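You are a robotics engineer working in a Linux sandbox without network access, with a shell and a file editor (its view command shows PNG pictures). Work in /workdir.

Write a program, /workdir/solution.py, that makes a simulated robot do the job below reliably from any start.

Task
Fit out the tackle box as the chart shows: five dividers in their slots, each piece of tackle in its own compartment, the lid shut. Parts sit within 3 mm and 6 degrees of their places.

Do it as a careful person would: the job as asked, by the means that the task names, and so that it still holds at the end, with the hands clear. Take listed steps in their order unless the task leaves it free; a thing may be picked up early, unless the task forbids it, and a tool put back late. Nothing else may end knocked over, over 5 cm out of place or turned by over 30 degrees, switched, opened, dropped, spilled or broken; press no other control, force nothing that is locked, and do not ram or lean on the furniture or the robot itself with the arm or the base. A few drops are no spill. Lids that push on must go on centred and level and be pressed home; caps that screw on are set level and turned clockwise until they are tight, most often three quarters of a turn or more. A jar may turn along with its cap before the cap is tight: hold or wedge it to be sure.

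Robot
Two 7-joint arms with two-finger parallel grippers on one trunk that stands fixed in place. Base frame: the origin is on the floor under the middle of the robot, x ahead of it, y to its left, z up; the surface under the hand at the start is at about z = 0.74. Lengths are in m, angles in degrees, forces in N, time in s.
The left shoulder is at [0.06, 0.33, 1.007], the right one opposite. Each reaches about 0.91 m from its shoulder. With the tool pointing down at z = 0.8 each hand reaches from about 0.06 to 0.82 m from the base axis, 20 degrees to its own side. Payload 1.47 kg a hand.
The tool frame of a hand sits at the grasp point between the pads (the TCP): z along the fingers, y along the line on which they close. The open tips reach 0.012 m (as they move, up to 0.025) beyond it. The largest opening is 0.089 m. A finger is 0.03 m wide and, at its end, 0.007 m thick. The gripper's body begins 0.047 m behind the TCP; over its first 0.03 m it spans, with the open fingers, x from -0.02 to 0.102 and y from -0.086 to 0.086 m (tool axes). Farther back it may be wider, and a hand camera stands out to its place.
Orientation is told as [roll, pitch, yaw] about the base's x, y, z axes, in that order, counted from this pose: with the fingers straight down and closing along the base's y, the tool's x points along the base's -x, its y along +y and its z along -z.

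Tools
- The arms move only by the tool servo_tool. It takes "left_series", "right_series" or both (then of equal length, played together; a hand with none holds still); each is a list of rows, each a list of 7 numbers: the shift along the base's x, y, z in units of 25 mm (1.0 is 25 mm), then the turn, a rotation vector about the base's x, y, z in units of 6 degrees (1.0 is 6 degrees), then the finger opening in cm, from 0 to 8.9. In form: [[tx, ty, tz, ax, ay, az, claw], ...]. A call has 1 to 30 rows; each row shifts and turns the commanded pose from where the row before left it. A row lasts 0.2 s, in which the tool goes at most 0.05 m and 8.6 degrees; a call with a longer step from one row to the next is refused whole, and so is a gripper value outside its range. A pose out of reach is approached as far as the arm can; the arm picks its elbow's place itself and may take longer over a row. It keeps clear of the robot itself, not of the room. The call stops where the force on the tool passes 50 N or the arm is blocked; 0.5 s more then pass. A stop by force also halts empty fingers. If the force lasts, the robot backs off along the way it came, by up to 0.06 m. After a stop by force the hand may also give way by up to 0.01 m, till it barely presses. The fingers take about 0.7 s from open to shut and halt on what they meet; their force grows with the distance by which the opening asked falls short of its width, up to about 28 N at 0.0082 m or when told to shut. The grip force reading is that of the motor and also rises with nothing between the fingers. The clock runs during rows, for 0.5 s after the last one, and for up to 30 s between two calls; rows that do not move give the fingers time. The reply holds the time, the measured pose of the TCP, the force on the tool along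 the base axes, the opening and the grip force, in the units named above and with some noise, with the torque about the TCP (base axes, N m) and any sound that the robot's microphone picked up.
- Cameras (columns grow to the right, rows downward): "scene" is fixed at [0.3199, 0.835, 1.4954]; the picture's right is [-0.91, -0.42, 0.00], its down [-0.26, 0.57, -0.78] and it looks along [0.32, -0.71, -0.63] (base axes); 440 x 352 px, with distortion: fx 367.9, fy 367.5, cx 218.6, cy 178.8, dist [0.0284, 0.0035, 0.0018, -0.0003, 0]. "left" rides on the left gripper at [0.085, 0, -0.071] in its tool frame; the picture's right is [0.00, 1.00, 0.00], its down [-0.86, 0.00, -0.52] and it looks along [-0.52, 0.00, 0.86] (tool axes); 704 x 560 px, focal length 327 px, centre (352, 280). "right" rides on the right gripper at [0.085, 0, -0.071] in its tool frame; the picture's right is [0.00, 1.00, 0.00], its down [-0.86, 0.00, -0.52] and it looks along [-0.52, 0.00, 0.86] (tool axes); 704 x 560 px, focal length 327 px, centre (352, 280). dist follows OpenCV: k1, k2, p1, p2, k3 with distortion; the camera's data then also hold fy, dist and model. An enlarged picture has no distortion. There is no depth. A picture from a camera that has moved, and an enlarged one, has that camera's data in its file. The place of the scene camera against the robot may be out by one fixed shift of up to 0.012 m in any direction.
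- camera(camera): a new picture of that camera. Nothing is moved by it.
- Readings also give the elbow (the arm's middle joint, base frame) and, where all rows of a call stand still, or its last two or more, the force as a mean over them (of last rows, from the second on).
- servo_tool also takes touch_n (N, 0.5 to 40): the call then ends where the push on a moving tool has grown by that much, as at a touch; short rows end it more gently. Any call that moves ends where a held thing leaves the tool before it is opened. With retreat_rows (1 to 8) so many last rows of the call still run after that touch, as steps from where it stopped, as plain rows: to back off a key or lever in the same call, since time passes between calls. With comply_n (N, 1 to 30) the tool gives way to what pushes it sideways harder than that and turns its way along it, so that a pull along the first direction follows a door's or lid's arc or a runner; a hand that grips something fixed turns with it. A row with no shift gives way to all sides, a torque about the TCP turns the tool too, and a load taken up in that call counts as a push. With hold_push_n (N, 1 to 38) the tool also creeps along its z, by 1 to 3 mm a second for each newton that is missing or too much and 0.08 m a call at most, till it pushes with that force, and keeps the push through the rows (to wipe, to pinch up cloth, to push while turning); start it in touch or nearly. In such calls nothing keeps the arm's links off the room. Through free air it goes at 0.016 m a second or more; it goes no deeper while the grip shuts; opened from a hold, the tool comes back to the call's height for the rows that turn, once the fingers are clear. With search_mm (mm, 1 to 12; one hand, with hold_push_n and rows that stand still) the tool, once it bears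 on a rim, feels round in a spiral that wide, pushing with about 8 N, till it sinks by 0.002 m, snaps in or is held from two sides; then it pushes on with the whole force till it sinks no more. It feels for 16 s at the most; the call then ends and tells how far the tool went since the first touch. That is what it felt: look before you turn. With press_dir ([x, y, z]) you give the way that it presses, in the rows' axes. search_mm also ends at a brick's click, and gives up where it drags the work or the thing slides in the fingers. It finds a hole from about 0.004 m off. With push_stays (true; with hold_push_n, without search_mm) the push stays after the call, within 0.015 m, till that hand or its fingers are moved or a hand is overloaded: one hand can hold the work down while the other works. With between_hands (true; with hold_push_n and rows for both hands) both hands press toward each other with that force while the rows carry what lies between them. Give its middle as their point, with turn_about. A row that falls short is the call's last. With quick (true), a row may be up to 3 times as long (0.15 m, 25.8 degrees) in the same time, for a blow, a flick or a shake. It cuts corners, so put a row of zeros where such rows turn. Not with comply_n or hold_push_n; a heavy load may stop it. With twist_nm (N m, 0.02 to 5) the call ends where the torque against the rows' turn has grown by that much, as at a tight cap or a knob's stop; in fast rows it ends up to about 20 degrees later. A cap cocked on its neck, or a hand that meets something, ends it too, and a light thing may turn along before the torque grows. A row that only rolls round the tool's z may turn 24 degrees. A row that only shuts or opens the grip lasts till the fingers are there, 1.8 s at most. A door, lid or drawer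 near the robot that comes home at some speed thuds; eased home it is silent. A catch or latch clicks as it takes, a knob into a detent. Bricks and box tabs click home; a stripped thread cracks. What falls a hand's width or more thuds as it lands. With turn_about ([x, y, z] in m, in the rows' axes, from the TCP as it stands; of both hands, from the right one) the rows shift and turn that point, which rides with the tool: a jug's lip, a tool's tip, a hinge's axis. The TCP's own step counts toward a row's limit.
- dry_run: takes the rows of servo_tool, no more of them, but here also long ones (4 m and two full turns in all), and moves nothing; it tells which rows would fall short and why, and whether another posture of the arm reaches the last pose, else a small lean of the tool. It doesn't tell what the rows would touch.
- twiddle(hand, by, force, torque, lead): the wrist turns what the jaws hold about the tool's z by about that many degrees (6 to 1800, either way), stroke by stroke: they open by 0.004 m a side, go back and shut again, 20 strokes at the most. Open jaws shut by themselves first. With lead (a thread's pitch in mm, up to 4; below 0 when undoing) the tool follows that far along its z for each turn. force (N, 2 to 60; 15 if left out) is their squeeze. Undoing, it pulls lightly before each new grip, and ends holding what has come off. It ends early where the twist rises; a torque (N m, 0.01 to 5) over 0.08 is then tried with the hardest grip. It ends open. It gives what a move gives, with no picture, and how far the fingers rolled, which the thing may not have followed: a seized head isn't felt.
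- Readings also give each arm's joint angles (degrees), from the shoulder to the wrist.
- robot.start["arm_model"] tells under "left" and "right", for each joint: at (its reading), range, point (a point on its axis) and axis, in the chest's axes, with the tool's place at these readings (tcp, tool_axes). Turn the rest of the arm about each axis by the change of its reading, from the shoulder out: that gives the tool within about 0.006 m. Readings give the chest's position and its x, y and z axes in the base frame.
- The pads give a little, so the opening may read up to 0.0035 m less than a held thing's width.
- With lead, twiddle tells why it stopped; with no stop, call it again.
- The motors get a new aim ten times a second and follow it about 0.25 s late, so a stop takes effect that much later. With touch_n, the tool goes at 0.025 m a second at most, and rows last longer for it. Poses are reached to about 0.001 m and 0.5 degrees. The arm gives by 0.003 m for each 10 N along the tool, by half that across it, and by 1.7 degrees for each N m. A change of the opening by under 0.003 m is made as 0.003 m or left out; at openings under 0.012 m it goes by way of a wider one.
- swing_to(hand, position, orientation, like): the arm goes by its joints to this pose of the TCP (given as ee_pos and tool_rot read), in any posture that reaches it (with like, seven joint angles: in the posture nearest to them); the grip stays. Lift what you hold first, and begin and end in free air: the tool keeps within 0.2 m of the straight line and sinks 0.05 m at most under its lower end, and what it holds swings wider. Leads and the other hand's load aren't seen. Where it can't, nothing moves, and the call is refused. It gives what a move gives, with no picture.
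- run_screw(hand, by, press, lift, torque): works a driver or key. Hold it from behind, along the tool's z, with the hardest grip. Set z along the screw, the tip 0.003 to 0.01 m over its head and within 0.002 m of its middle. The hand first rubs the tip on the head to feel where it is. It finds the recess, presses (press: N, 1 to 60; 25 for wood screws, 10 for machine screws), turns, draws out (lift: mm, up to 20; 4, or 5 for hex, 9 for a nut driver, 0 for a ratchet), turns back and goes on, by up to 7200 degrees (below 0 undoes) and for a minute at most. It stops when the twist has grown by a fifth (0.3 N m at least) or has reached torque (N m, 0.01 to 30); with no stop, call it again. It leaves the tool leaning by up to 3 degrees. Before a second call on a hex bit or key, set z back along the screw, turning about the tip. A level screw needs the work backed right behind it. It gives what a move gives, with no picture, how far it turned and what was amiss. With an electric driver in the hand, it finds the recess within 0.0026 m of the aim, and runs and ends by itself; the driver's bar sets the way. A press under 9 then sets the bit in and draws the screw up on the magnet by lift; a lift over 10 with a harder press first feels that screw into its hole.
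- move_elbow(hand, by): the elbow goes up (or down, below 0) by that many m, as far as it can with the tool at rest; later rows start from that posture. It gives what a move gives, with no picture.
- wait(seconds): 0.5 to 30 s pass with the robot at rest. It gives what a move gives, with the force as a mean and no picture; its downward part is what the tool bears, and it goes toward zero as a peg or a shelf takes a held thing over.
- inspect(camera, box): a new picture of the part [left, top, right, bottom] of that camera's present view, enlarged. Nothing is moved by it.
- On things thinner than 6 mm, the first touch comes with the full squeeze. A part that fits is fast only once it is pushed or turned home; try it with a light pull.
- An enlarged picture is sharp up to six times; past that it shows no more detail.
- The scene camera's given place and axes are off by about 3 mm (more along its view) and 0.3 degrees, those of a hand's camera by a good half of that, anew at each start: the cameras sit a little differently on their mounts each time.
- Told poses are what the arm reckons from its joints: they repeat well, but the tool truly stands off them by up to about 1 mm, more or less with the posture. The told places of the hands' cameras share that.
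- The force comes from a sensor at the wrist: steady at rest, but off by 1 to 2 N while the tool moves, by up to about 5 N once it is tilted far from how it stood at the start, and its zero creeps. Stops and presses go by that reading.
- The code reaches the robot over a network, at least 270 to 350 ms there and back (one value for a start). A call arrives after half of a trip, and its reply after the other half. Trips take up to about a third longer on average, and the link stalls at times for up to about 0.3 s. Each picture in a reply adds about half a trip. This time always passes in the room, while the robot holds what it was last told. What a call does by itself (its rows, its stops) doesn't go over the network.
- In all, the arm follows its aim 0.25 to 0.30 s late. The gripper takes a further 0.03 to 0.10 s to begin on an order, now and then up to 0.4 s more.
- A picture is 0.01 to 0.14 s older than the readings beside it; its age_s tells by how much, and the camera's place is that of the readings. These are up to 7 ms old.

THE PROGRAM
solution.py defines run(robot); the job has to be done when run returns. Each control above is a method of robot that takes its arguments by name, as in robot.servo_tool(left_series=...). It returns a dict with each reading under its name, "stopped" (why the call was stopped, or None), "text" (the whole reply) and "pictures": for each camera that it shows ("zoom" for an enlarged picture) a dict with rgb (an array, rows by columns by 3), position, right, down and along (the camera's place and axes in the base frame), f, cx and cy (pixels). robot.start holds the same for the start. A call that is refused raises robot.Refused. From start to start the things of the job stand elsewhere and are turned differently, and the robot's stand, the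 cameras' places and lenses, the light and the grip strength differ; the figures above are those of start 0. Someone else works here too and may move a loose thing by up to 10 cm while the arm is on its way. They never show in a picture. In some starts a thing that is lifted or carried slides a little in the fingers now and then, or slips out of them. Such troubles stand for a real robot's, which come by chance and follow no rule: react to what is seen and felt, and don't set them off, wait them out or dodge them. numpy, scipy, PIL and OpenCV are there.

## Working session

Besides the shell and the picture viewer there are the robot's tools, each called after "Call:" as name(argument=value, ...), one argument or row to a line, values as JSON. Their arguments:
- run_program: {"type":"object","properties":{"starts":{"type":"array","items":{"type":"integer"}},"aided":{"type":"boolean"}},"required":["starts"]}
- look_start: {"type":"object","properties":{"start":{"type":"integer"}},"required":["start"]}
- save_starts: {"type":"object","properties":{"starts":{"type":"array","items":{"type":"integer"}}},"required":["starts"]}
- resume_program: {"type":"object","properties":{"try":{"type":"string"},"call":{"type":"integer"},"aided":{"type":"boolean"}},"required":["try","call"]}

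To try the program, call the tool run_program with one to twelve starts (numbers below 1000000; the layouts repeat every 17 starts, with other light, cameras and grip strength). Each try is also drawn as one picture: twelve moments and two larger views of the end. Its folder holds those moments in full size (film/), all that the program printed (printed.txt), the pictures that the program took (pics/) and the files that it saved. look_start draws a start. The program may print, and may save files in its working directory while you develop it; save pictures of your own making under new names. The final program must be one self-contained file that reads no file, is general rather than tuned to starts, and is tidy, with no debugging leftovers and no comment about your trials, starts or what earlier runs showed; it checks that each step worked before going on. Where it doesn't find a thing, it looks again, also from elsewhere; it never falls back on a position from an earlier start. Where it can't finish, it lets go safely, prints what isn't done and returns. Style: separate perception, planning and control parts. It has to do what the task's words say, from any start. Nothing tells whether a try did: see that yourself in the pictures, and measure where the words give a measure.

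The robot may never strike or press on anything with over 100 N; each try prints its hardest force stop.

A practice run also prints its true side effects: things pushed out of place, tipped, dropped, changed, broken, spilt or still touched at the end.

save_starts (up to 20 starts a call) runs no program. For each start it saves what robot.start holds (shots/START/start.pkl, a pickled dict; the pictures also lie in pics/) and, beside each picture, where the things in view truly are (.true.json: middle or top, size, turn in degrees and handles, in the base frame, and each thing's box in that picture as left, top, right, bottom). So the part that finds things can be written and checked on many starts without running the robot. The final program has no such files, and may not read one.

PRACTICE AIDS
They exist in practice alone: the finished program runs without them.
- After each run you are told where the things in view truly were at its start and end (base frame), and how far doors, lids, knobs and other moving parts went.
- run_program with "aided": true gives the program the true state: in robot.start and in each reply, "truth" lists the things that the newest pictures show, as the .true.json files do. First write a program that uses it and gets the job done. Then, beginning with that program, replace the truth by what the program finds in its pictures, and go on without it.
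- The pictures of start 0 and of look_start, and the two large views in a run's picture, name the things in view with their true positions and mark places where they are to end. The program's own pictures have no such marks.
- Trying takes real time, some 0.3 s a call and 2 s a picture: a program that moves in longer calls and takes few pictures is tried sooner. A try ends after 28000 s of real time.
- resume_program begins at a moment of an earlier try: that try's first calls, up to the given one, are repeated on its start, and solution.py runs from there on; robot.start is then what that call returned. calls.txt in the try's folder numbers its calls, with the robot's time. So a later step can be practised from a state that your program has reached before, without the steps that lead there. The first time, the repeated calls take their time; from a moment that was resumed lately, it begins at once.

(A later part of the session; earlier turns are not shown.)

View /tmp/v2.png

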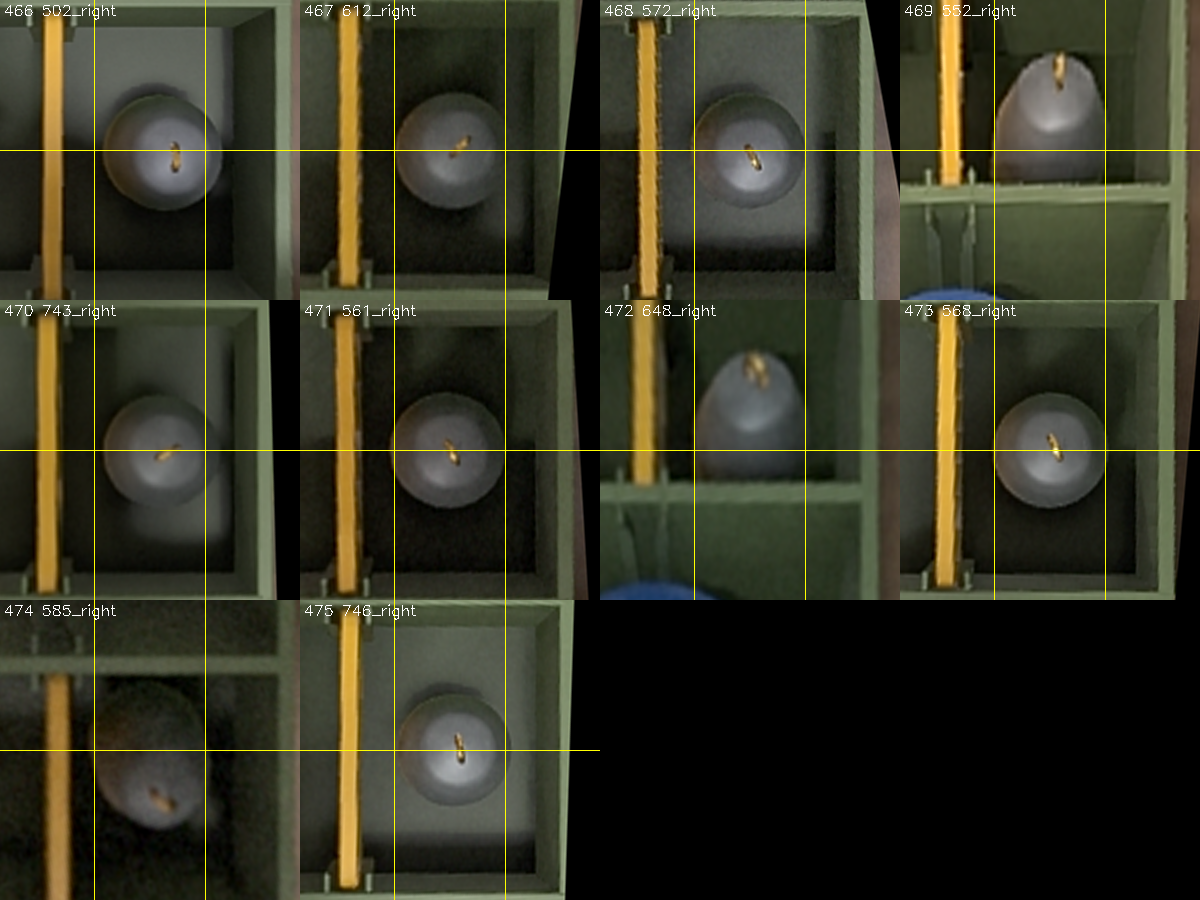

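```bash
cd /workdir && cat dev/t_end2.py; cat src/q_job.py src/p_handle.py
```

```text
from t_end import *
tiles=[]
for l in open(sys.argv[1]):
    s,b,*_=l.split('|'); b=[float(x) for x in b.split()]; box=level_pose(b[0]/1000,b[1]/1000,RIM_Z,b[2]+90)
    run=glob.glob('runs/%s_start%s'%(sys.argv[2],s))[0].split('/')[1]
    c=Compartment(*CELLS[SINKER]); vs=close_views(run,box,12)
    def ob(vb):
        d=vb[1].local(vb[0].camera.p)-c.middle; return abs(d[1])/d[2]+0.5*abs(d[0])/d[2]+(5 if not vb[0].faces(vb[1].apply(c.middle),0) else 0)
    v,bb=min(vs,key=ob)
    im=rect(v,bb,SINKER,FLOOR_Z+0.008,5,(0.03,0.03)); cv2.putText(im,s+' '+v.name,(3,15),0,0.5,(255,255,255),1); tiles.append(im[:300,:300])
while len(tiles)%4: tiles.append(tiles[0]*0)
cv2.imwrite('/tmp/v2.png',np.vstack([np.hstack(tiles[i:i+4]) for i in range(0,len(tiles),4)]))

# ======================================================================================================================
# The job
# ======================================================================================================================

FACE_ON, ASLANT = (90, 75, 60), (60, 72, 50, 85)


class Job:
    """The steps of the task in their order, each tried again after a setback."""

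    def __init__(self, robot):
        self.rig = Rig(robot)
        self.scene = Scene()
        self.mover = Mover(self.rig, self.scene)
        self.scout = Scout(self.mover)
        self.handler = Handler(self.scout)
        self.tried = Counter()

    def attempt(self, step, *arguments):
        """What a step gives, or None after a setback."""
        try:
            return step(*arguments)
        except (Setback, ValueError, cv2.error) as setback:
            print(f"Setback: {setback}.")
            self.tried["search"] += isinstance(setback, Lost)
            return None

    def persist(self, step, *arguments, tries=14):
        """Repeats a step until it tells that its aim is met."""
        self.handler.failed.clear()
        self.tried.clear()
        for _ in range(tries):
            if self.attempt(step, *arguments):
                return True
            self.free_hands()
            if self.tried["search"]:
                break
        return False

    def free_hands(self):
        """Sets down whatever the hands still hold, and notes where a lost thing should be looked for."""
        for hand in self.rig.hands:
            if hand.load is not None and hand.holds(hand.load.width):
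                rests = table_rests(self.scene, hand.load.kind, hand.pose @ hand.load.pose)
                self.attempt(self.handler.put_on_table, hand, rests)
            if hand.load is not None and hand.holds(hand.load.width):
                self.attempt(self.handler.put_down_here, hand)
            if hand.load is not None:
                self.scene.things.append(Sighting(hand.load.kind, (hand.pose @ hand.load.pose).at_height(BOARD_Z)))
                hand.load = None

    def get_ready(self):
        self.scout.balance_colours()
        self.scout.find_box()
        self.scout.calibrate(self.rig.left)
        self.scout.read_chart()
        self.scout.survey(self.rig.left, [DIVIDER])
        self.scout.calibrate(self.rig.right)
        self.scout.survey(self.rig.right, TACKLE)
        return True

    def place(self, thing, rests_in):
        """Brings a thing to one of its rests in the box and gives the hand that did it; None if there's no way."""
        bearings = FACE_ON if thing.kind is DIVIDER else ASLANT
        self.handler.draw_box_near()
        plan = self.handler.choose(thing, rests_in(self.scene.box), bearings)
        if plan is None:
            return None
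        hand, grasp, release = plan
        self.handler.pick(hand, thing, grasp)
        self.tried["entry"] += 1
        self.handler.bring_to_box(hand, release, bearings)
        self.handler.put_in_box(hand, rests_in, release)
        return hand

    def set_out(self, thing):
        """Moves a thing to where it lies better for the hands; tells whether there was a way."""
        plans = (self.handler.choose(thing, table_rests(self.scene, thing.kind, thing.pose, thing, righting))
                 for righting in (True, False))
        plan = next(filter(None, plans), None)
        if plan is None:
            return False
        hand, grasp, release = plan
        self.tried["set out"] += 1
        self.handler.pick(hand, thing, grasp)
        self.handler.put_on_table(hand, [release.rest])
        return True

    def draw_free(self, thing):
        """Draws a thing that can't be gripped where it lies a little way into the open."""
        for hand in self.scout.hands_for(thing.pose.p):
            if self.handler.drag(hand, thing, list(open_places(hand.reach, thing, self.scene))):
                return
        self.handler.failed.clear()
        thing.views = ()
        raise Setback(f"no way to take the {thing.kind.name} was found")

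    def tidy(self, thing, cell):
        """Improves how a thing lies in its compartment; tells whether anything was done.

        A thing is taken up and put in anew if it is turned wrongly, if drawing didn't bring it near enough, or if it is
        the float, which only rolls when it is drawn.
        """
        self.tried["tidying"] += 1
        kind, box, count = thing.kind, self.scene.box, self.tried["tidying"]
        if count > (5 if sits_right(thing, box, cell) else 9) or kind is SINKER:
            return False
        neat = neat_pose(thing, box, cell)
        shift, angle = neat.apart(thing.pose)
        untidy = shift > (0.0018 if count < 3 and kind is not FLOAT else 0.0022) or angle > 4
        stubborn = count % 3 == 0 and shift > PLACE_SHIFT
        anew = not faces_right(thing, box, cell) or (untidy if kind is FLOAT else stubborn)
        if anew and self.place(thing, lambda now: compartment_rests(now, cell, kind)):
            return True
        return untidy and any(self.handler.drag(hand, thing, [(0.0, neat)]) for hand in self.scout.hands_for(neat.p))

    def fit_divider(self, slot):
        """Takes a divider one step toward a slot; tells whether one sits there."""
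        scene = self.scene
        if self.tried.pop("entry", 0):
            self.scout.check_slot(slot)
        if slot in scene.seated:
            return True
        thing = self.scout.find(DIVIDER)
        if scene.is_over_box(thing.pose.p):
            self.scout.check_slot(slot, thing.views)
            if slot in scene.seated:
                return True
        hand = self.place(thing, lambda box: slot_rests(box, *slot))
        if hand:
            hand.grip(WIDE_OPEN)
            self.scout.check_slot(slot, self.scout.watch(hand, divider_seat(scene.box, *slot).p, 3.0))
            del self.tried["entry"]
        elif not self.set_out(thing):
            self.draw_free(thing)
        return slot in scene.seated

    def pack(self, kind, if_easy):
        """Takes a piece of tackle one step toward its compartment; if_easy leaves it where that needs a detour."""
        scene, cell = self.scene, self.scene.chart.compartments[kind]
        thing = self.scout.find(kind)
        if scene.is_packed(kind):
            tidied = self.tidy(thing, cell)
            thing.views = ()
            return not tidied
        if self.place(thing, lambda box: compartment_rests(box, cell, kind)):
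            return False
        if if_easy and not scene.is_over_box(thing.pose.p):
            return True
        if not (self.tried["set out"] < 4 and self.set_out(thing)
                or self.place(thing, lambda box: compartment_rests(box, cell, kind, rough=True))):
            self.draw_free(thing)
        return False

    def review(self):
        self.scout.review_box()
        return True

    def shut(self):
        self.scout.look_at_lid()
        if self.scene.lid > 2:
            self.handler.draw_box_near()
            self.handler.shut_lid()
            self.scout.look_at_lid()
        return self.scene.lid <= 2

    def do(self):
        scene = self.scene
        if not self.persist(self.get_ready, tries=3):
            return
        for _ in range(2):
            for slot in sorted(scene.chart.slots, key=lambda slot: -slot[1]):
                self.persist(self.fit_divider, slot)
            for if_easy, kind in product((True, False), TACKLE):
                if not scene.is_packed(kind):
                    self.persist(self.pack, kind, if_easy)
            self.persist(self.review, tries=2)
            if not self.missing():
                self.persist(self.shut, tries=5)
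                return

    def missing(self):
        """What isn't in its place in the box."""
        scene = self.scene
        if scene.chart is None:
            return ["the dividers", "the tackle"]
        return ([f"the divider in lane {lane + 1}, slot {slot}" for lane, slot in scene.chart.slots
                 if (lane, slot) not in scene.seated]
                + [f"the {kind.name}" for kind in TACKLE if not scene.is_packed(kind)])

    def askew(self):
        """What lies in its compartment but not near enough to its place."""
        scene = self.scene
        return [f"lining up the {kind.name}" for kind in TACKLE if scene.is_packed(kind)
                and not sits_right(scene.things_of(kind)[0], scene.box, scene.chart.compartments[kind])]

    def finish(self):
        self.free_hands()
        for hand in self.rig.hands:
            self.attempt(self.mover.park, hand)
        undone = self.missing() + self.askew() + (["the lid"] if self.scene.lid > 2 else [])
        print(f"Not done: {'; '.join(undone)}." if undone else "The tackle box is fitted out and shut.")


def run(robot):
    job = Job(robot)
    try:
        job.do()
    finally:
        job.finish()

class Handler:
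    """Picks things up, puts them down and works the lid."""

    def __init__(self, scout):
        self.scout, self.mover, self.rig, self.scene = scout, scout.mover, scout.rig, scout.scene
        self.failed = []

    def choose(self, thing, rests, bearings=()):
        """The best hand, grasp and release for bringing a thing to one of the rests, or None.

        Grasps like one that has failed are left out. With bearings, the other hand is sent to watch the box.
        """
        refused = {hand: [] for hand in self.rig.hands}

        def plans(hand):
            unseen = all(view.side != hand.side for view in thing.views)
            transfers = plan_transfers(hand.reach, thing, rests, self.scene.obstacles(thing))
            for cost, (grasp, release) in islice(transfers, 150):
                if len(refused[hand]) > 7:
                    return
                yield cost + 4 * unseen, hand, grasp, release

        for _, hand, grasp, release in heapq.merge(*map(plans, self.rig.hands), key=lambda plan: plan[0]):
            if any(is_alike(grasp.tool, tool) for tool in self.failed + refused[hand]):
                continue
            self.mover.unwind(hand)
            self.mover.stand_by(hand, grasp.tool, bearings)
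            if hand.can_reach(hand.reach.within(grasp.tool.raised(0.1)), grasp.tool, grasp.tool.raised(0.06),
                              release.tool.raised(0.05), release.tool):
                return hand, grasp, release
            refused[hand].append(grasp.tool)
        return None

    def pick(self, hand, thing, grasp):
        """Takes a thing and lifts it."""
        name, width = thing.kind.name, grasp.load.width
        self.mover.travel(hand, grasp.tool.shifted(-0.065 * grasp.way_in), max(grasp.opening, 0.05))
        planned = thing.pose
        if not self.scout.confirm(hand, thing):
            self.failed.append(grasp.tool)
            raise Setback(f"the {name} has moved")
        tool = thing.pose @ planned.inverse() @ grasp.tool
        hand.grip(grasp.opening)
        stopped = hand.move(tool.shifted(-0.03 * grasp.way_in), touch_n=12) or hand.move(tool, step=0.005, touch_n=6)
        blocked = stopped and hand.pose.apart(tool)[0] > 0.003
        if not blocked:
            hand.grip(0.0)
        if blocked or not hand.holds(width):
            hand.grip(grasp.opening)
            hand.move(tool.shifted(-0.06 * grasp.way_in), step=0.02)
            thing.views = ()
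            self.failed.append(grasp.tool)
            raise Setback(f"the fingers {'were blocked at' if blocked else 'missed'} the {name}")
        hand.load = grasp.load.slid(hand.pose.inverse() @ tool @ grasp.load.pose, hand.gap)
        self.scene.things.remove(thing)
        hand.move(hand.pose.shifted(-0.015 * grasp.way_in), hand.pose.shifted(-0.055 * grasp.way_in), step=0.012)
        hand.check_load()

    def best_release(self, hand, rests, like=None):
        """The best release of the load into one of the rests; with like, the tool is turned about as in that one."""
        load = hand.load
        rests = [rest for rest in rests if like is None or (rest.pose @ load.pose.inverse()).apart(like.tool)[1] < 45]
        for _, release in plan_releases(hand.reach, load, rests, self.scene.obstacles()):
            return release
        raise Setback(f"the {load.kind.name} can't be put down as it sits in the fingers")

    def bring_to_box(self, hand, release, bearings):
        """Carries the load to over the front lane, and has the other hand check that the box is still there."""
        hover, box = hover_pose(release.tool, hand.load, 0.024), self.scene.box
        depth = box.local(hover.p)[0] - lane_x(0)
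        if (depth > 0.03 and not self.scene.is_over_box(hand.pose.p)) or not self.mover.is_posted(hand.other, bearings):
            self.mover.travel(hand, hover.shifted(-depth * box.R[:, 0]))
            self.mover.post(hand.other, bearings)
            self.scout.check_box(hand.other)

    def line_up(self, hand, rests_in, release):
        """Holds the load over its place in the box until measuring both no longer changes the release."""
        release = self.best_release(hand, rests_in(self.scene.box), release)
        for _ in range(4):
            hover = hover_pose(release.tool, hand.load, 0.014)
            self.mover.travel(hand, hover)
            measured = self.scout.in_hand(hand)
            hand.check_load()
            release = self.best_release(hand, rests_in(self.scene.box), release)
            shift, angle = hover_pose(release.tool, hand.load, 0.014).apart(hover)
            if shift < 0.005 and angle < 4 and (measured or hand.load.kind is not DIVIDER):
                return release
        raise Setback(f"the {hand.load.kind.name} couldn't be lined up with its place")

    def put_in_box(self, hand, rests_in, release):
        """Lowers the load into its place in the box and lets go; where it catches, tries a little to either side."""
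        for aside in (0, 0, 0.001, -0.001):
            release, load = self.line_up(hand, rests_in, release), hand.load
            way = (tilted_entry(release.tool, load, self.scene.box) if load.kind is DIVIDER
                   else straight_entry(release, load))
            hand.move(*(pose.shifted(aside * self.scene.box.R[:, 0]) for pose in way), step=0.005, touch_n=6)
            hand.check_load()
            short = hand.pose.p[2] - release.tool.p[2]
            if short < 0.003 or (load.kind is not DIVIDER and release.drop + short < GENTLE_DROP):
                self.let_go(hand, load.opening, release.drop + short)
                return
            hand.move(hand.pose.at_height(hover_pose(release.tool, load, 0.014).p[2]), step=0.01)
        raise Setback(f"the {hand.load.kind.name} didn't go in")

    def put_on_table(self, hand, rests):
        release = self.best_release(hand, rests)
        self.mover.travel(hand, release.tool.raised(0.025))
        hand.move(release.tool.raised(-0.001 * (release.drop == 0)), step=0.005, touch_n=4)
        hand.check_load()
        self.let_go(hand, hand.load.width + 0.012, release.drop)

    def put_down_here(self, hand):
        """Lowers the load straight down until it touches, and lets go."""
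        tool = hand.pose
        hand.move(tool.raised(TABLE_Z - hand.load.points(tool)[:, 2].min()), step=0.005, touch_n=4)
        self.let_go(hand, hand.load.opening, 0.0)

    def let_go(self, hand, opening, drop):
        """Opens the fingers until they pinch nothing and lifts them clear; the load should fall by the drop."""
        kind = hand.load.kind
        self.scene.things.append(Sighting(kind, (hand.pose @ hand.load.pose).raised(-drop)))
        hand.load = None
        snug = kind in SNUG and drop > 0.008
        hand.grip(max(opening, 0.0248) if snug else opening)
        for _ in range(3):
            if snug:  # Once it has dropped, the fingers have room to come away from the walls.
                hand.grip(0.0212)
            if not hand.is_pinching():
                break
            hand.grip(hand.gap + 0.004)
            hand.move(hand.pose.raised(0.003))
        hand.move(hand.pose.raised(0.01), hand.pose.raised(0.055), step=0.012)

    def drag(self, hand, thing, goals):
        """Presses the shut fingers on a thing and draws it to one of the goals; tells whether there was a way."""
        for goal, way in islice(plan_drags(hand.reach, thing, goals, self.scene.obstacles(thing)), 30):
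            if any(is_alike(way[0], tool) for tool in self.failed):
                continue
            self.failed.append(way[0])
            self.mover.make_room(hand, way[0])
            if hand.can_reach(hand.reach.within(way[0].raised(0.1)), way[0], way[-1]):
                break
        else:
            return False
        self.mover.travel(hand, way[0].raised(0.06), 0.05)
        thing.views = ()
        if not sight_in_place([hand.look()], thing, self.scene.screens(thing)):
            raise Setback(f"the {thing.kind.name} has moved")
        hand.grip(0.0)
        touched = hand.move(way[0].raised(0.03), touch_n=12) or hand.move(way[0].raised(-0.006), step=0.005, touch_n=4)
        height = hand.pose.p[2] - way[0].p[2]
        below_rim = RIM_Z - 0.004 - crest_of(thing)[2] if self.scene.is_over_box(thing.pose.p) else 0.0
        if touched and height < max(0.007, below_rim):
            hand.move(*(pose.raised(height) for pose in way[1:]), step=0.003, hold_push_n=4)
            thing.pose = goal
        thing.match = 0.0
        hand.move(hand.pose.raised(0.01), hand.pose.raised(0.055), step=0.012)
        return True

    def draw_box_near(self):
        """Draws the box toward the robot if it stands too far off."""
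        box = self.scene.box
        hand = min(self.rig.hands, key=lambda hand: np.linalg.norm(box.p - hand.reach.shoulder))
        way = plan_box_draw(hand.reach, box)
        if not way:
            return
        self.mover.travel(hand, way[0].raised(0.08), WIDE_OPEN)
        seen = self.scout.check_box(hand)[1]
        if seen is not None and seen.apart(box)[0] < 0.008:
            hand.grip(0.0)
            if not (hand.move(way[0].raised(0.02), touch_n=12) or hand.move(way[0], step=0.005, touch_n=4)):
                hand.move(way[1], step=0.005, touch_n=15)
                self.scene.move_box(box.shifted(hand.pose.p - way[0].p + 0.016 * box.R[:, 0]))
            hand.move(hand.pose.shifted(0.004 * box.R[:, 0]), hand.pose.raised(0.08), step=0.012)
            hand.grip(WIDE_OPEN)
            self.scout.check_box(hand)
        raise Setback("the box stood too far off")

    def shut_lid(self):
        """Takes the lid's tab between the open fingers, leads it over and eases it down."""
        scene = self.scene
        options = [(cost, hand, way) for hand in self.rig.hands
                   for cost, way in plan_lid_ways(hand.reach, scene.box, scene.lid)]
        for _, hand, way in sorted(options, key=lambda option: option[0])[:24]:
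            entry = way[0][0] @ Pose(np.array([0, 0, -0.05]))
            if not any(is_alike(entry, tool) for tool in self.failed) and hand.can_reach(
                    hand.reach.within(entry.raised(0.03)), *(pose for pose, _ in way[::4]), way[-1][0]):
                break
        else:
            self.failed.clear()
            raise Setback("the lid is out of reach")
        self.failed.append(entry)
        self.mover.travel(hand, entry, way[0][1])
        if not hand.can_reach(*(pose for pose, _ in way[::4]), way[-1][0]):
            self.mover.park(hand, afresh=True)
            self.mover.travel(hand, entry, way[0][1])
        before = scene.box
        self.scout.watch(hand)
        if scene.box.apart(before)[0] > 0.008:
            raise Setback("the box has moved")
        poses, gaps = [scene.box @ before.inverse() @ pose for pose, _ in way], [gap for _, gap in way]
        stopped = hand.move(poses[0], step=0.006, touch_n=4) or hand.play(poses[1:], gaps[1:], touch_n=10)
        if stopped:
            hand.grip(hand.gap + 0.01)
        hand.move(hand.pose @ Pose(np.array([0, 0, -0.05])), step=0.01)
```

```bash
cd /workdir && cat src/m_control.py src/l_moves.py
```

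```text
# ======================================================================================================================
# Control
# ======================================================================================================================

ROW_SHIFT, ROW_TURN, MAX_ROWS = 0.025, 6.0, 30
HOME_JOINTS = [-20.0, -30.0, 0.0, 139.0, 0.0, 71.0, -160.0]


class Setback(Exception):
    """A step that didn't work out; the job goes on from what is seen next."""


class Lost(Setback):
    """A thing that was looked for everywhere."""


class Rig:
    """The robot with its latest readings and its two hands."""

    def __init__(self, robot):
        self.robot = robot
        self.readings = dict(robot.start)
        self.hands = self.left, self.right = Hand(self, "left"), Hand(self, "right")

    def call(self, control, **arguments):
        try:
            reply = getattr(self.robot, control)(**arguments)
        except self.robot.Refused as refusal:
            raise Setback(f"{control} was refused: {refusal}") from refusal
        if control != "dry_run":
            self.readings.update(reply)
        return reply


class Hand:
    """One arm with its gripper and camera."""

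    def __init__(self, rig, side):
        self.rig, self.side = rig, side
        self.sign = 1 if side == "left" else -1
        self.reach = Reach.of(rig.readings, side)
        self.first_picture = rig.readings["pictures"].get(side) or self.picture()
        self.white = np.ones(3, np.float32)
        self.mount_error = Pose()
        self.asked_gap = WIDE_OPEN
        self.load = None

    def reading(self, name):
        return self.rig.readings[f"{self.side}_{name}"]

    @property
    def other(self):
        return self.rig.right if self is self.rig.left else self.rig.left

    @property
    def pose(self):
        angles = Rotation.from_euler("xyz", self.reading("tool_rot"), degrees=True)
        return Pose(np.array(self.reading("ee_pos"), float), angles.as_matrix() @ FINGERS_DOWN)

    @property
    def gap(self):
        return float(self.reading("finger_gap"))

    @property
    def blocks(self):
        return hand_blocks(self.pose, self.gap)

    @property
    def wound_yaw(self):
        """The tool's yaw, counted on through full turns as the last joint counts it."""
        expected = heading(self.pose.p - self.reading("elbow")) + self.sign * (180 + self.reading("joint angles")[6])
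        return expected + wrap(lean_and_yaw(self.pose.R)[1] - expected)

    def picture(self):
        return self.rig.call("camera", camera=self.side)["pictures"][self.side]

    def look(self, at=None, zoom=1.0):
        """A new view; with a zoom, of the part of the picture round a point."""
        if at is None:
            picture = self.picture()
        else:
            size = np.array(self.first_picture["rgb"].shape[1::-1])
            local = (self.pose @ CAMERA).local(at)
            middle = local[:2] / local[2] * self.first_picture["f"] + size / 2
            corner = np.clip(middle - size / zoom / 2, 0, size - size / zoom)
            box = [int(value) for value in (*corner, *(corner + size / zoom))]
            picture = self.rig.call("inspect", camera=self.side, box=box)["pictures"]["zoom"]
        return View(picture, self.side, self.mount_error, self.white, self.blocks + self.other.blocks)

    def rows(self, poses, gaps):
        return [[*map(float, (end.p - start.p) / ROW_SHIFT), *map(float, turn_vector(end.R @ start.R.T) / ROW_TURN),
                 100 * float(min(gap, WIDE_OPEN))] for start, end, gap in zip([self.pose, *poses], poses, gaps)]

    def play(self, poses, gaps, **options):
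        """Goes through the poses, one a row; gives why it was stopped, or None.

        Each further call begins with the last pose of the one before, which makes up for any lag.
        """
        for first in range(0, max(len(poses) - 1, 1), MAX_ROWS - 1):
            rows = self.rows(poses[first:first + MAX_ROWS], gaps[first:first + MAX_ROWS])
            self.asked_gap = rows[-1][-1] / 100
            reply = self.rig.call("servo_tool", **{f"{self.side}_series": rows}, **options)
            if reply["stopped"] or self.pose.apart(poses[first + len(rows) - 1])[0] > 0.008:
                return reply["stopped"] or "the arm fell short"
        return None

    def move(self, *goals, gap=None, step=0.04, **options):
        poses = self.reach.sweep(self.pose, self.wound_yaw, goals, step, min(7.5, step * 400))
        return self.play(poses, [self.asked_gap if gap is None else gap] * len(poses), **options)

    def grip(self, gap):
        self.play([self.pose], [gap])

    def can_reach(self, *goals):
        poses = self.reach.sweep(self.pose, self.wound_yaw, goals, 0.3, 60.0)
        reply = self.rig.call("dry_run", **{f"{self.side}_series": self.rows(poses, [self.asked_gap] * len(poses))})
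        return "fall short" not in reply["text"]

    def holds(self, width):
        """Whether the shut fingers have stopped on a thing of about that width."""
        return max(0.6 * width - 0.002, 0.0012) < self.gap < width + 0.006

    def is_pinching(self):
        """Whether fingers that aren't told to shut press on something between them."""
        return self.reading("grip_force") > 0.7

    def check_load(self):
        if self.load is not None and not self.holds(self.load.width):
            raise Setback(f"the {self.load.kind.name} slipped out")


class Mover:
    """Takes the hands from place to place round what stands on the table."""

    def __init__(self, rig, scene):
        self.rig, self.scene = rig, scene

    def route(self, hand, goal, gap):
        obstacles = self.scene.obstacles() + [block.grown(0.015) for block in hand.other.blocks]
        return plan_route(hand.reach, hand.pose, hand.wound_yaw, goal, max(gap, hand.gap), obstacles, hand.load)

    def travel(self, hand, goal, gap=None):
        """Takes a hand to a goal; if it doesn't get there, again with its partner parked, then from a new posture."""
        gap = hand.asked_gap if gap is None else gap
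        self.make_room(hand, goal)
        for number in range(3):
            route = self.route(hand, goal, gap)
            stopped = hand.move(*route, gap=gap) if route else "it has no free way"
            hand.check_load()
            shift, angle = hand.pose.apart(goal)
            if shift < 0.004 and angle < 3:
                return
            if number == 0 and hand.other.load is None:
                self.park(hand.other)
            elif number == 1 and route:
                self.park(hand, afresh=True)
        raise Setback(f"the {hand.side} hand didn't arrive: {stopped}")

    def travel_to_any(self, hand, goals, gap):
        """Goes to the first of the goals that the arm can reach, and gives its number."""
        for afresh, (number, goal) in product((False, True), enumerate(goals)):
            if afresh and number == 0:
                self.park(hand, afresh)
            self.make_room(hand, goal)
            route = self.route(hand, goal, gap)
            if route and hand.can_reach(*route):
                self.travel(hand, goal, gap)
                return number
        raise Setback(f"the {hand.side} hand can't get where it should")

    @staticmethod
    def is_in_the_way(other, hand, goal):
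        """Whether the other hand, at a pose, would hinder a hand at its goal."""
        return (hand.sign * (other.p[1] - goal.p[1]) > -0.08
                or hand_clearance(goal, WIDE_OPEN, hand_blocks(other, WIDE_OPEN), 0.06) < 0.05)

    def make_room(self, hand, goal):
        if hand.other.load is None and self.is_in_the_way(hand.other.pose, hand, goal):
            self.park(hand.other)

    @staticmethod
    def home(hand):
        return tool_pose([0.36, 0.46 * hand.sign, 1.0], 40 * hand.sign)

    def is_parked(self, hand):
        return hand.pose.apart(self.home(hand))[0] < 0.02

    def park(self, hand, afresh=False):
        """Takes a hand to its side of the robot; afresh, or if its joints don't let it get there, in a new posture."""
        home = self.home(hand)
        if not self.is_parked(hand):
            hand.move(*(self.route(hand, home, hand.asked_gap) or [hand.pose.raised(0.1), home]))
        if not self.is_parked(hand):
            hand.move(hand.pose.at_height(max(hand.pose.p[2], home.p[2])))
        if (afresh or not self.is_parked(hand)) and hand.pose.p[2] > home.p[2] - 0.1:
            self.rig.call("swing_to", hand=hand.side, position=home.p.tolist(), like=HOME_JOINTS,
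                          orientation=[0.0, 0.0, float(lean_and_yaw(home.R)[1])])

    def unwind(self, hand):
        """Brings the elbow back over the arm's line, from which it drifts until the shoulder's joint is at its end."""
        if abs(hand.reading("joint angles")[2]) > 55:
            self.park(hand, afresh=True)

    def is_posted(self, hand, bearings):
        return any(hand.pose.apart(post)[0] < 0.04 for post in watch_posts(self.scene.box, hand.sign, bearings))

    def post(self, hand, bearings):
        """Brings a hand to where its camera watches the box."""
        if not self.is_posted(hand, bearings):
            self.travel_to_any(hand, watch_posts(self.scene.box, hand.sign, bearings), WIDE_OPEN)

    def stand_by(self, hand, goal, bearings):
        """Has the other hand watch the box, or park if it would hinder this hand's way to a goal there."""
        posts = watch_posts(self.scene.box, hand.other.sign, bearings)
        if posts and not self.is_in_the_way(posts[0], hand, goal):
            self.post(hand.other, bearings)
        else:
            self.park(hand.other)


def is_alike(tool, other):
    shift, angle = tool.apart(other)
    return shift < 0.012 and angle < 12


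def hover_pose(tool, load, height):
    """The tool pose raised until both its fingers and its load are that high over the rim."""
    lowest = min(load.points(tool)[:, 2].min(), finger_points(tool, load.width)[:, 2].min())
    return tool.raised(max(RIM_Z + height - lowest, 0.002))


def straight_entry(release, load):
    """Tool poses that lower a piece of tackle. Once the fingers are inside, they give up the margin at their side."""
    length = np.linalg.norm(release.shift)
    back = release.shift * min(length, 0.0012) / max(length, 1e-6)
    return [hover_pose(release.tool, load, 0.004), release.tool.raised(0.004), release.tool.shifted(-back)]


def tilted_entry(seated, load, box):
    """Tool poses that lead a divider into its slot.

    It fits its lane too closely to go straight in. One corner dips in first, well clear of the front wall, and is
    brought up against that wall; then the divider is turned upright and goes down.
    """
    divider, back, hinge = seated @ load.pose, box.R[:, 0], box.R[:, 1]
    corner = divider.p - DIVIDER.half[0] * back - DIVIDER.half[2] * UP

    def pose(inward, height, tilt):
        return seated.turned_about(corner, -tilt * hinge).shifted(inward * back + (box.p[2] + height - corner[2]) * UP)

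    stages = [pose(0.0018, 0.005, 8), pose(0.0018, -0.003, 8), pose(-0.0009, -0.0035, 8), pose(-0.0012, -0.004, 0),
              pose(-0.0005, -0.009, 0)]
    return [stage for stage in stages for _ in range(2)] + [seated.shifted(-0.0005 * back)]


def slide_between(start, end, count=5):
    """Poses that lead from one pose to another by a straight shift and a steady turn."""
    angle = turn_vector(end.R @ start.R.T)
    return [start.turned(angle * part).shifted((end.p - start.p) * part) for part in np.linspace(0, 1, count)]


def crest_of(thing):
    """The middle of a thing's top."""
    points = thing.pose.apply(thing.kind.points)
    top = points[:, 2].max()
    return np.array([*points[points[:, 2] > top - 0.001, :2].mean(0), top])


def open_places(reach, thing, scene):
    """Costs and poses near by to which a thing can be drawn; those in which it can be gripped are the cheap ones.

    A long thing rolls when it is drawn sideways, so it is rather turned or drawn nearly along its length.
    """
    kind, pose, box = thing.kind, thing.pose, scene.box
    near, is_long = nearby(scene.obstacles(thing), pose.p, 0.3), kind.form == "long"
    ways = (20, -20, 160, -160, 0, 180, 90, -90) if is_long else range(0, 360, 45)
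    goals = [(150 * length + 8 * (is_long and abs(way) == 90), pose.shifted(length * spin(pose.yaw + way)[:, 0]))
             for way, length in product(ways, (0.012, 0.025, 0.04))]
    if scene.is_over_box(pose.p):
        aligned = pose.turned(UP * wrap(box.yaw + 90 - pose.yaw, 180)) if is_long else pose
        inward = -wrap(box.local(pose.p)[0], LANE_PITCH)
        goals += [(150 * abs(along), aligned.shifted(box.R @ [inward, along, 0]))
                  for along in (0, -0.005, 0.005, -0.012, 0.012)]
    else:
        goals = [goal for goal in goals if scene.room(np.array([2 * goal[1].p - pose.p]))[0] > 0.01]
        goals += [(abs(angle) / 15, pose.turned_about(crest_of(thing), UP * angle))
                  for angle in (-18, 18, -35, 35) if is_long]
    heights = pose.apply(kind.rough_skin)[:, 2]
    upper = kind.rough_skin[heights > heights.min() + 0.002]
    margin = min(clearance(pose.apply(upper), near), 0) - 0.001
    good = 0
    for cost, goal in sorted(goals, key=lambda goal: goal[0]):
        if good < 6 and (goal.apart(pose)[0] > 0.003 or goal.apart(pose)[1] > 5) and all(
                is_clear(step.apply(upper), near, margin) for step in slide_between(pose, goal)):
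            ease = next(plan_grasps(reach, Sighting(kind, goal), near), None)
            good += ease is not None
            yield min(cost + ease[0], 24) if ease else 32 - cost, goal


def plan_drags(reach, thing, goals, obstacles):
    """The ways, best first, to draw a thing to one of the goals with the shut fingers pressed on its top.

    Each is the goal and the tool's poses on the way.
    """
    crest, near, presses = crest_of(thing), nearby(obstacles, thing.pose.p, 0.3), []
    is_long = thing.kind.form == "long"
    for yaw, pitch, roll in product(range(0, 360, 45), (0, -15, 15, -30, 30), (0, -15, 15)):
        tool = tool_pose(crest, yaw + is_long * thing.pose.yaw, pitch, roll)
        tips = finger_points(tool, 0.0)
        tool = tool.shifted(crest - tips[tips[:, 2] < tips[:, 2].min() + 0.0005].mean(0))
        askew = 2 * abs(np.sin(np.radians(yaw))) + 20 * is_long * abs(tool.R[:, 2] @ thing.pose.R[:, 1])
        cost = reach.strain(tool.raised(0.02)) + 2 * lean_cost(tool.R[2, 2]) + askew
        presses += [(cost + 300 * abs(aside), tool.shifted(aside * tool.R[:, 0]))
                    for aside in ((0,) if pitch else (0, -0.005, 0.005, -0.01, 0.01))]

    def work_out(tool, goal):
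        way = [step @ thing.pose.inverse() @ tool for step in slide_between(thing.pose, goal)]
        if all(is_clear(finger_points(pose, 0.0), near, 0.0005) and is_clear(body_points(pose, 0.0), near, 0.006)
               for pose in [*way, tool.raised(0.012), tool.raised(0.03)]):
            return 0.0, (goal, way)
        return None

    options = [(press[0] + cost, press[1], goal) for press, (cost, goal) in product(presses, goals)]
    return (result for _, result in in_order(options, work_out))


def plan_box_draw(reach, box):
    """Tool poses for shut fingers that hook behind the box's front wall and draw it near; none if it is near enough."""
    excess = np.linalg.norm((box.p - reach.shoulder)[:2]) - BOX_REACH
    if excess < 0:
        return []
    hook = tool_pose(box.apply([lane_x(0), 0, tip_reach(0.0) - 0.009]), box.yaw - 90 * reach.sign)
    return [hook, hook.shifted(-(0.016 + min(excess + 0.025, 0.07)) * box.R[:, 0])]


def fork_pose(box, angle, lean, side_lean, yaw, gap, offset):
    """The tool pose with the lid's tab between the fingers, offset from their middle toward the far finger.

    The fingers close across the hinge. They lean forward, toward the box, and sideways about their closing line. The
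    more squarely they point at the lid, the farther they have to reach past the tab to get behind it.
    """
    axes = box.R @ turn([0, -lean, 0]) @ turn([side_lean, 0, 0]) @ spin(yaw) @ FINGERS_DOWN
    far, forward = box.R @ turn([0, -lean, 0]) @ [1, 0, 0], box.R @ turn([0, -lean, 0]) @ -UP
    tips = np.array([[side * 0.015, 0, tip_reach(gap)] for side in (-1, 1)]) @ axes.T
    leading = tips[np.argmax(tips @ forward)] * min(abs(side_lean) / 20, 0.6) + tips.mean(0) * max(
        1 - abs(side_lean) / 20, 0.4)
    depth = np.interp(angle, (15, 60), (0.009, 0.013)) + np.interp(angle + lean, (130, 145, 155), (0, 0.005, 0.012))
    depth -= ((tips - leading) @ forward).max()
    tab = lid_frame(box, angle).apply([-TAB_END, 0, 0.0015])
    return Pose(tab + depth * forward - offset * far - leading, axes)


def plan_lid_ways(reach, box, angle):
    """Costs and lists of (tool pose, opening) that lead the lid from an angle to shut.

    The far finger draws the lid past the upright; from there on it rests on the near finger.
    """
    angles = [angle, *np.arange(angle, 12, -2.5), *np.arange(12, -2.5, -1.5)]
    for first, last, side, yaw in product((10, 20, 30), (55, 42), (0, 15, 30), (-90, 90)):
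        way = []
        for number, now in enumerate(angles):
            lean = np.interp(now, (10, 80, 110), (last, max(first - 10, 15), first))
            gap = np.interp(now, (88, 118), (0.018, 0.085 if first > 15 else 0.06))
            offset = np.interp(now, (66, 76), (-1, 1)) * (gap / 2 - 0.003) - (0.01 if number == 0 else 0)
            way.append((fork_pose(box, now, lean, -side * reach.sign, yaw, gap, offset), gap))
        if hand_clearance(*way[0], lid_blocks(box, angle)) > 0.003:
            strain = max(reach.strain(pose) for pose, _ in way[::5])
            if strain < np.inf:
                yield strain + (first / 10) ** 2 + side / 6 + (55 - last) / 6, way
```

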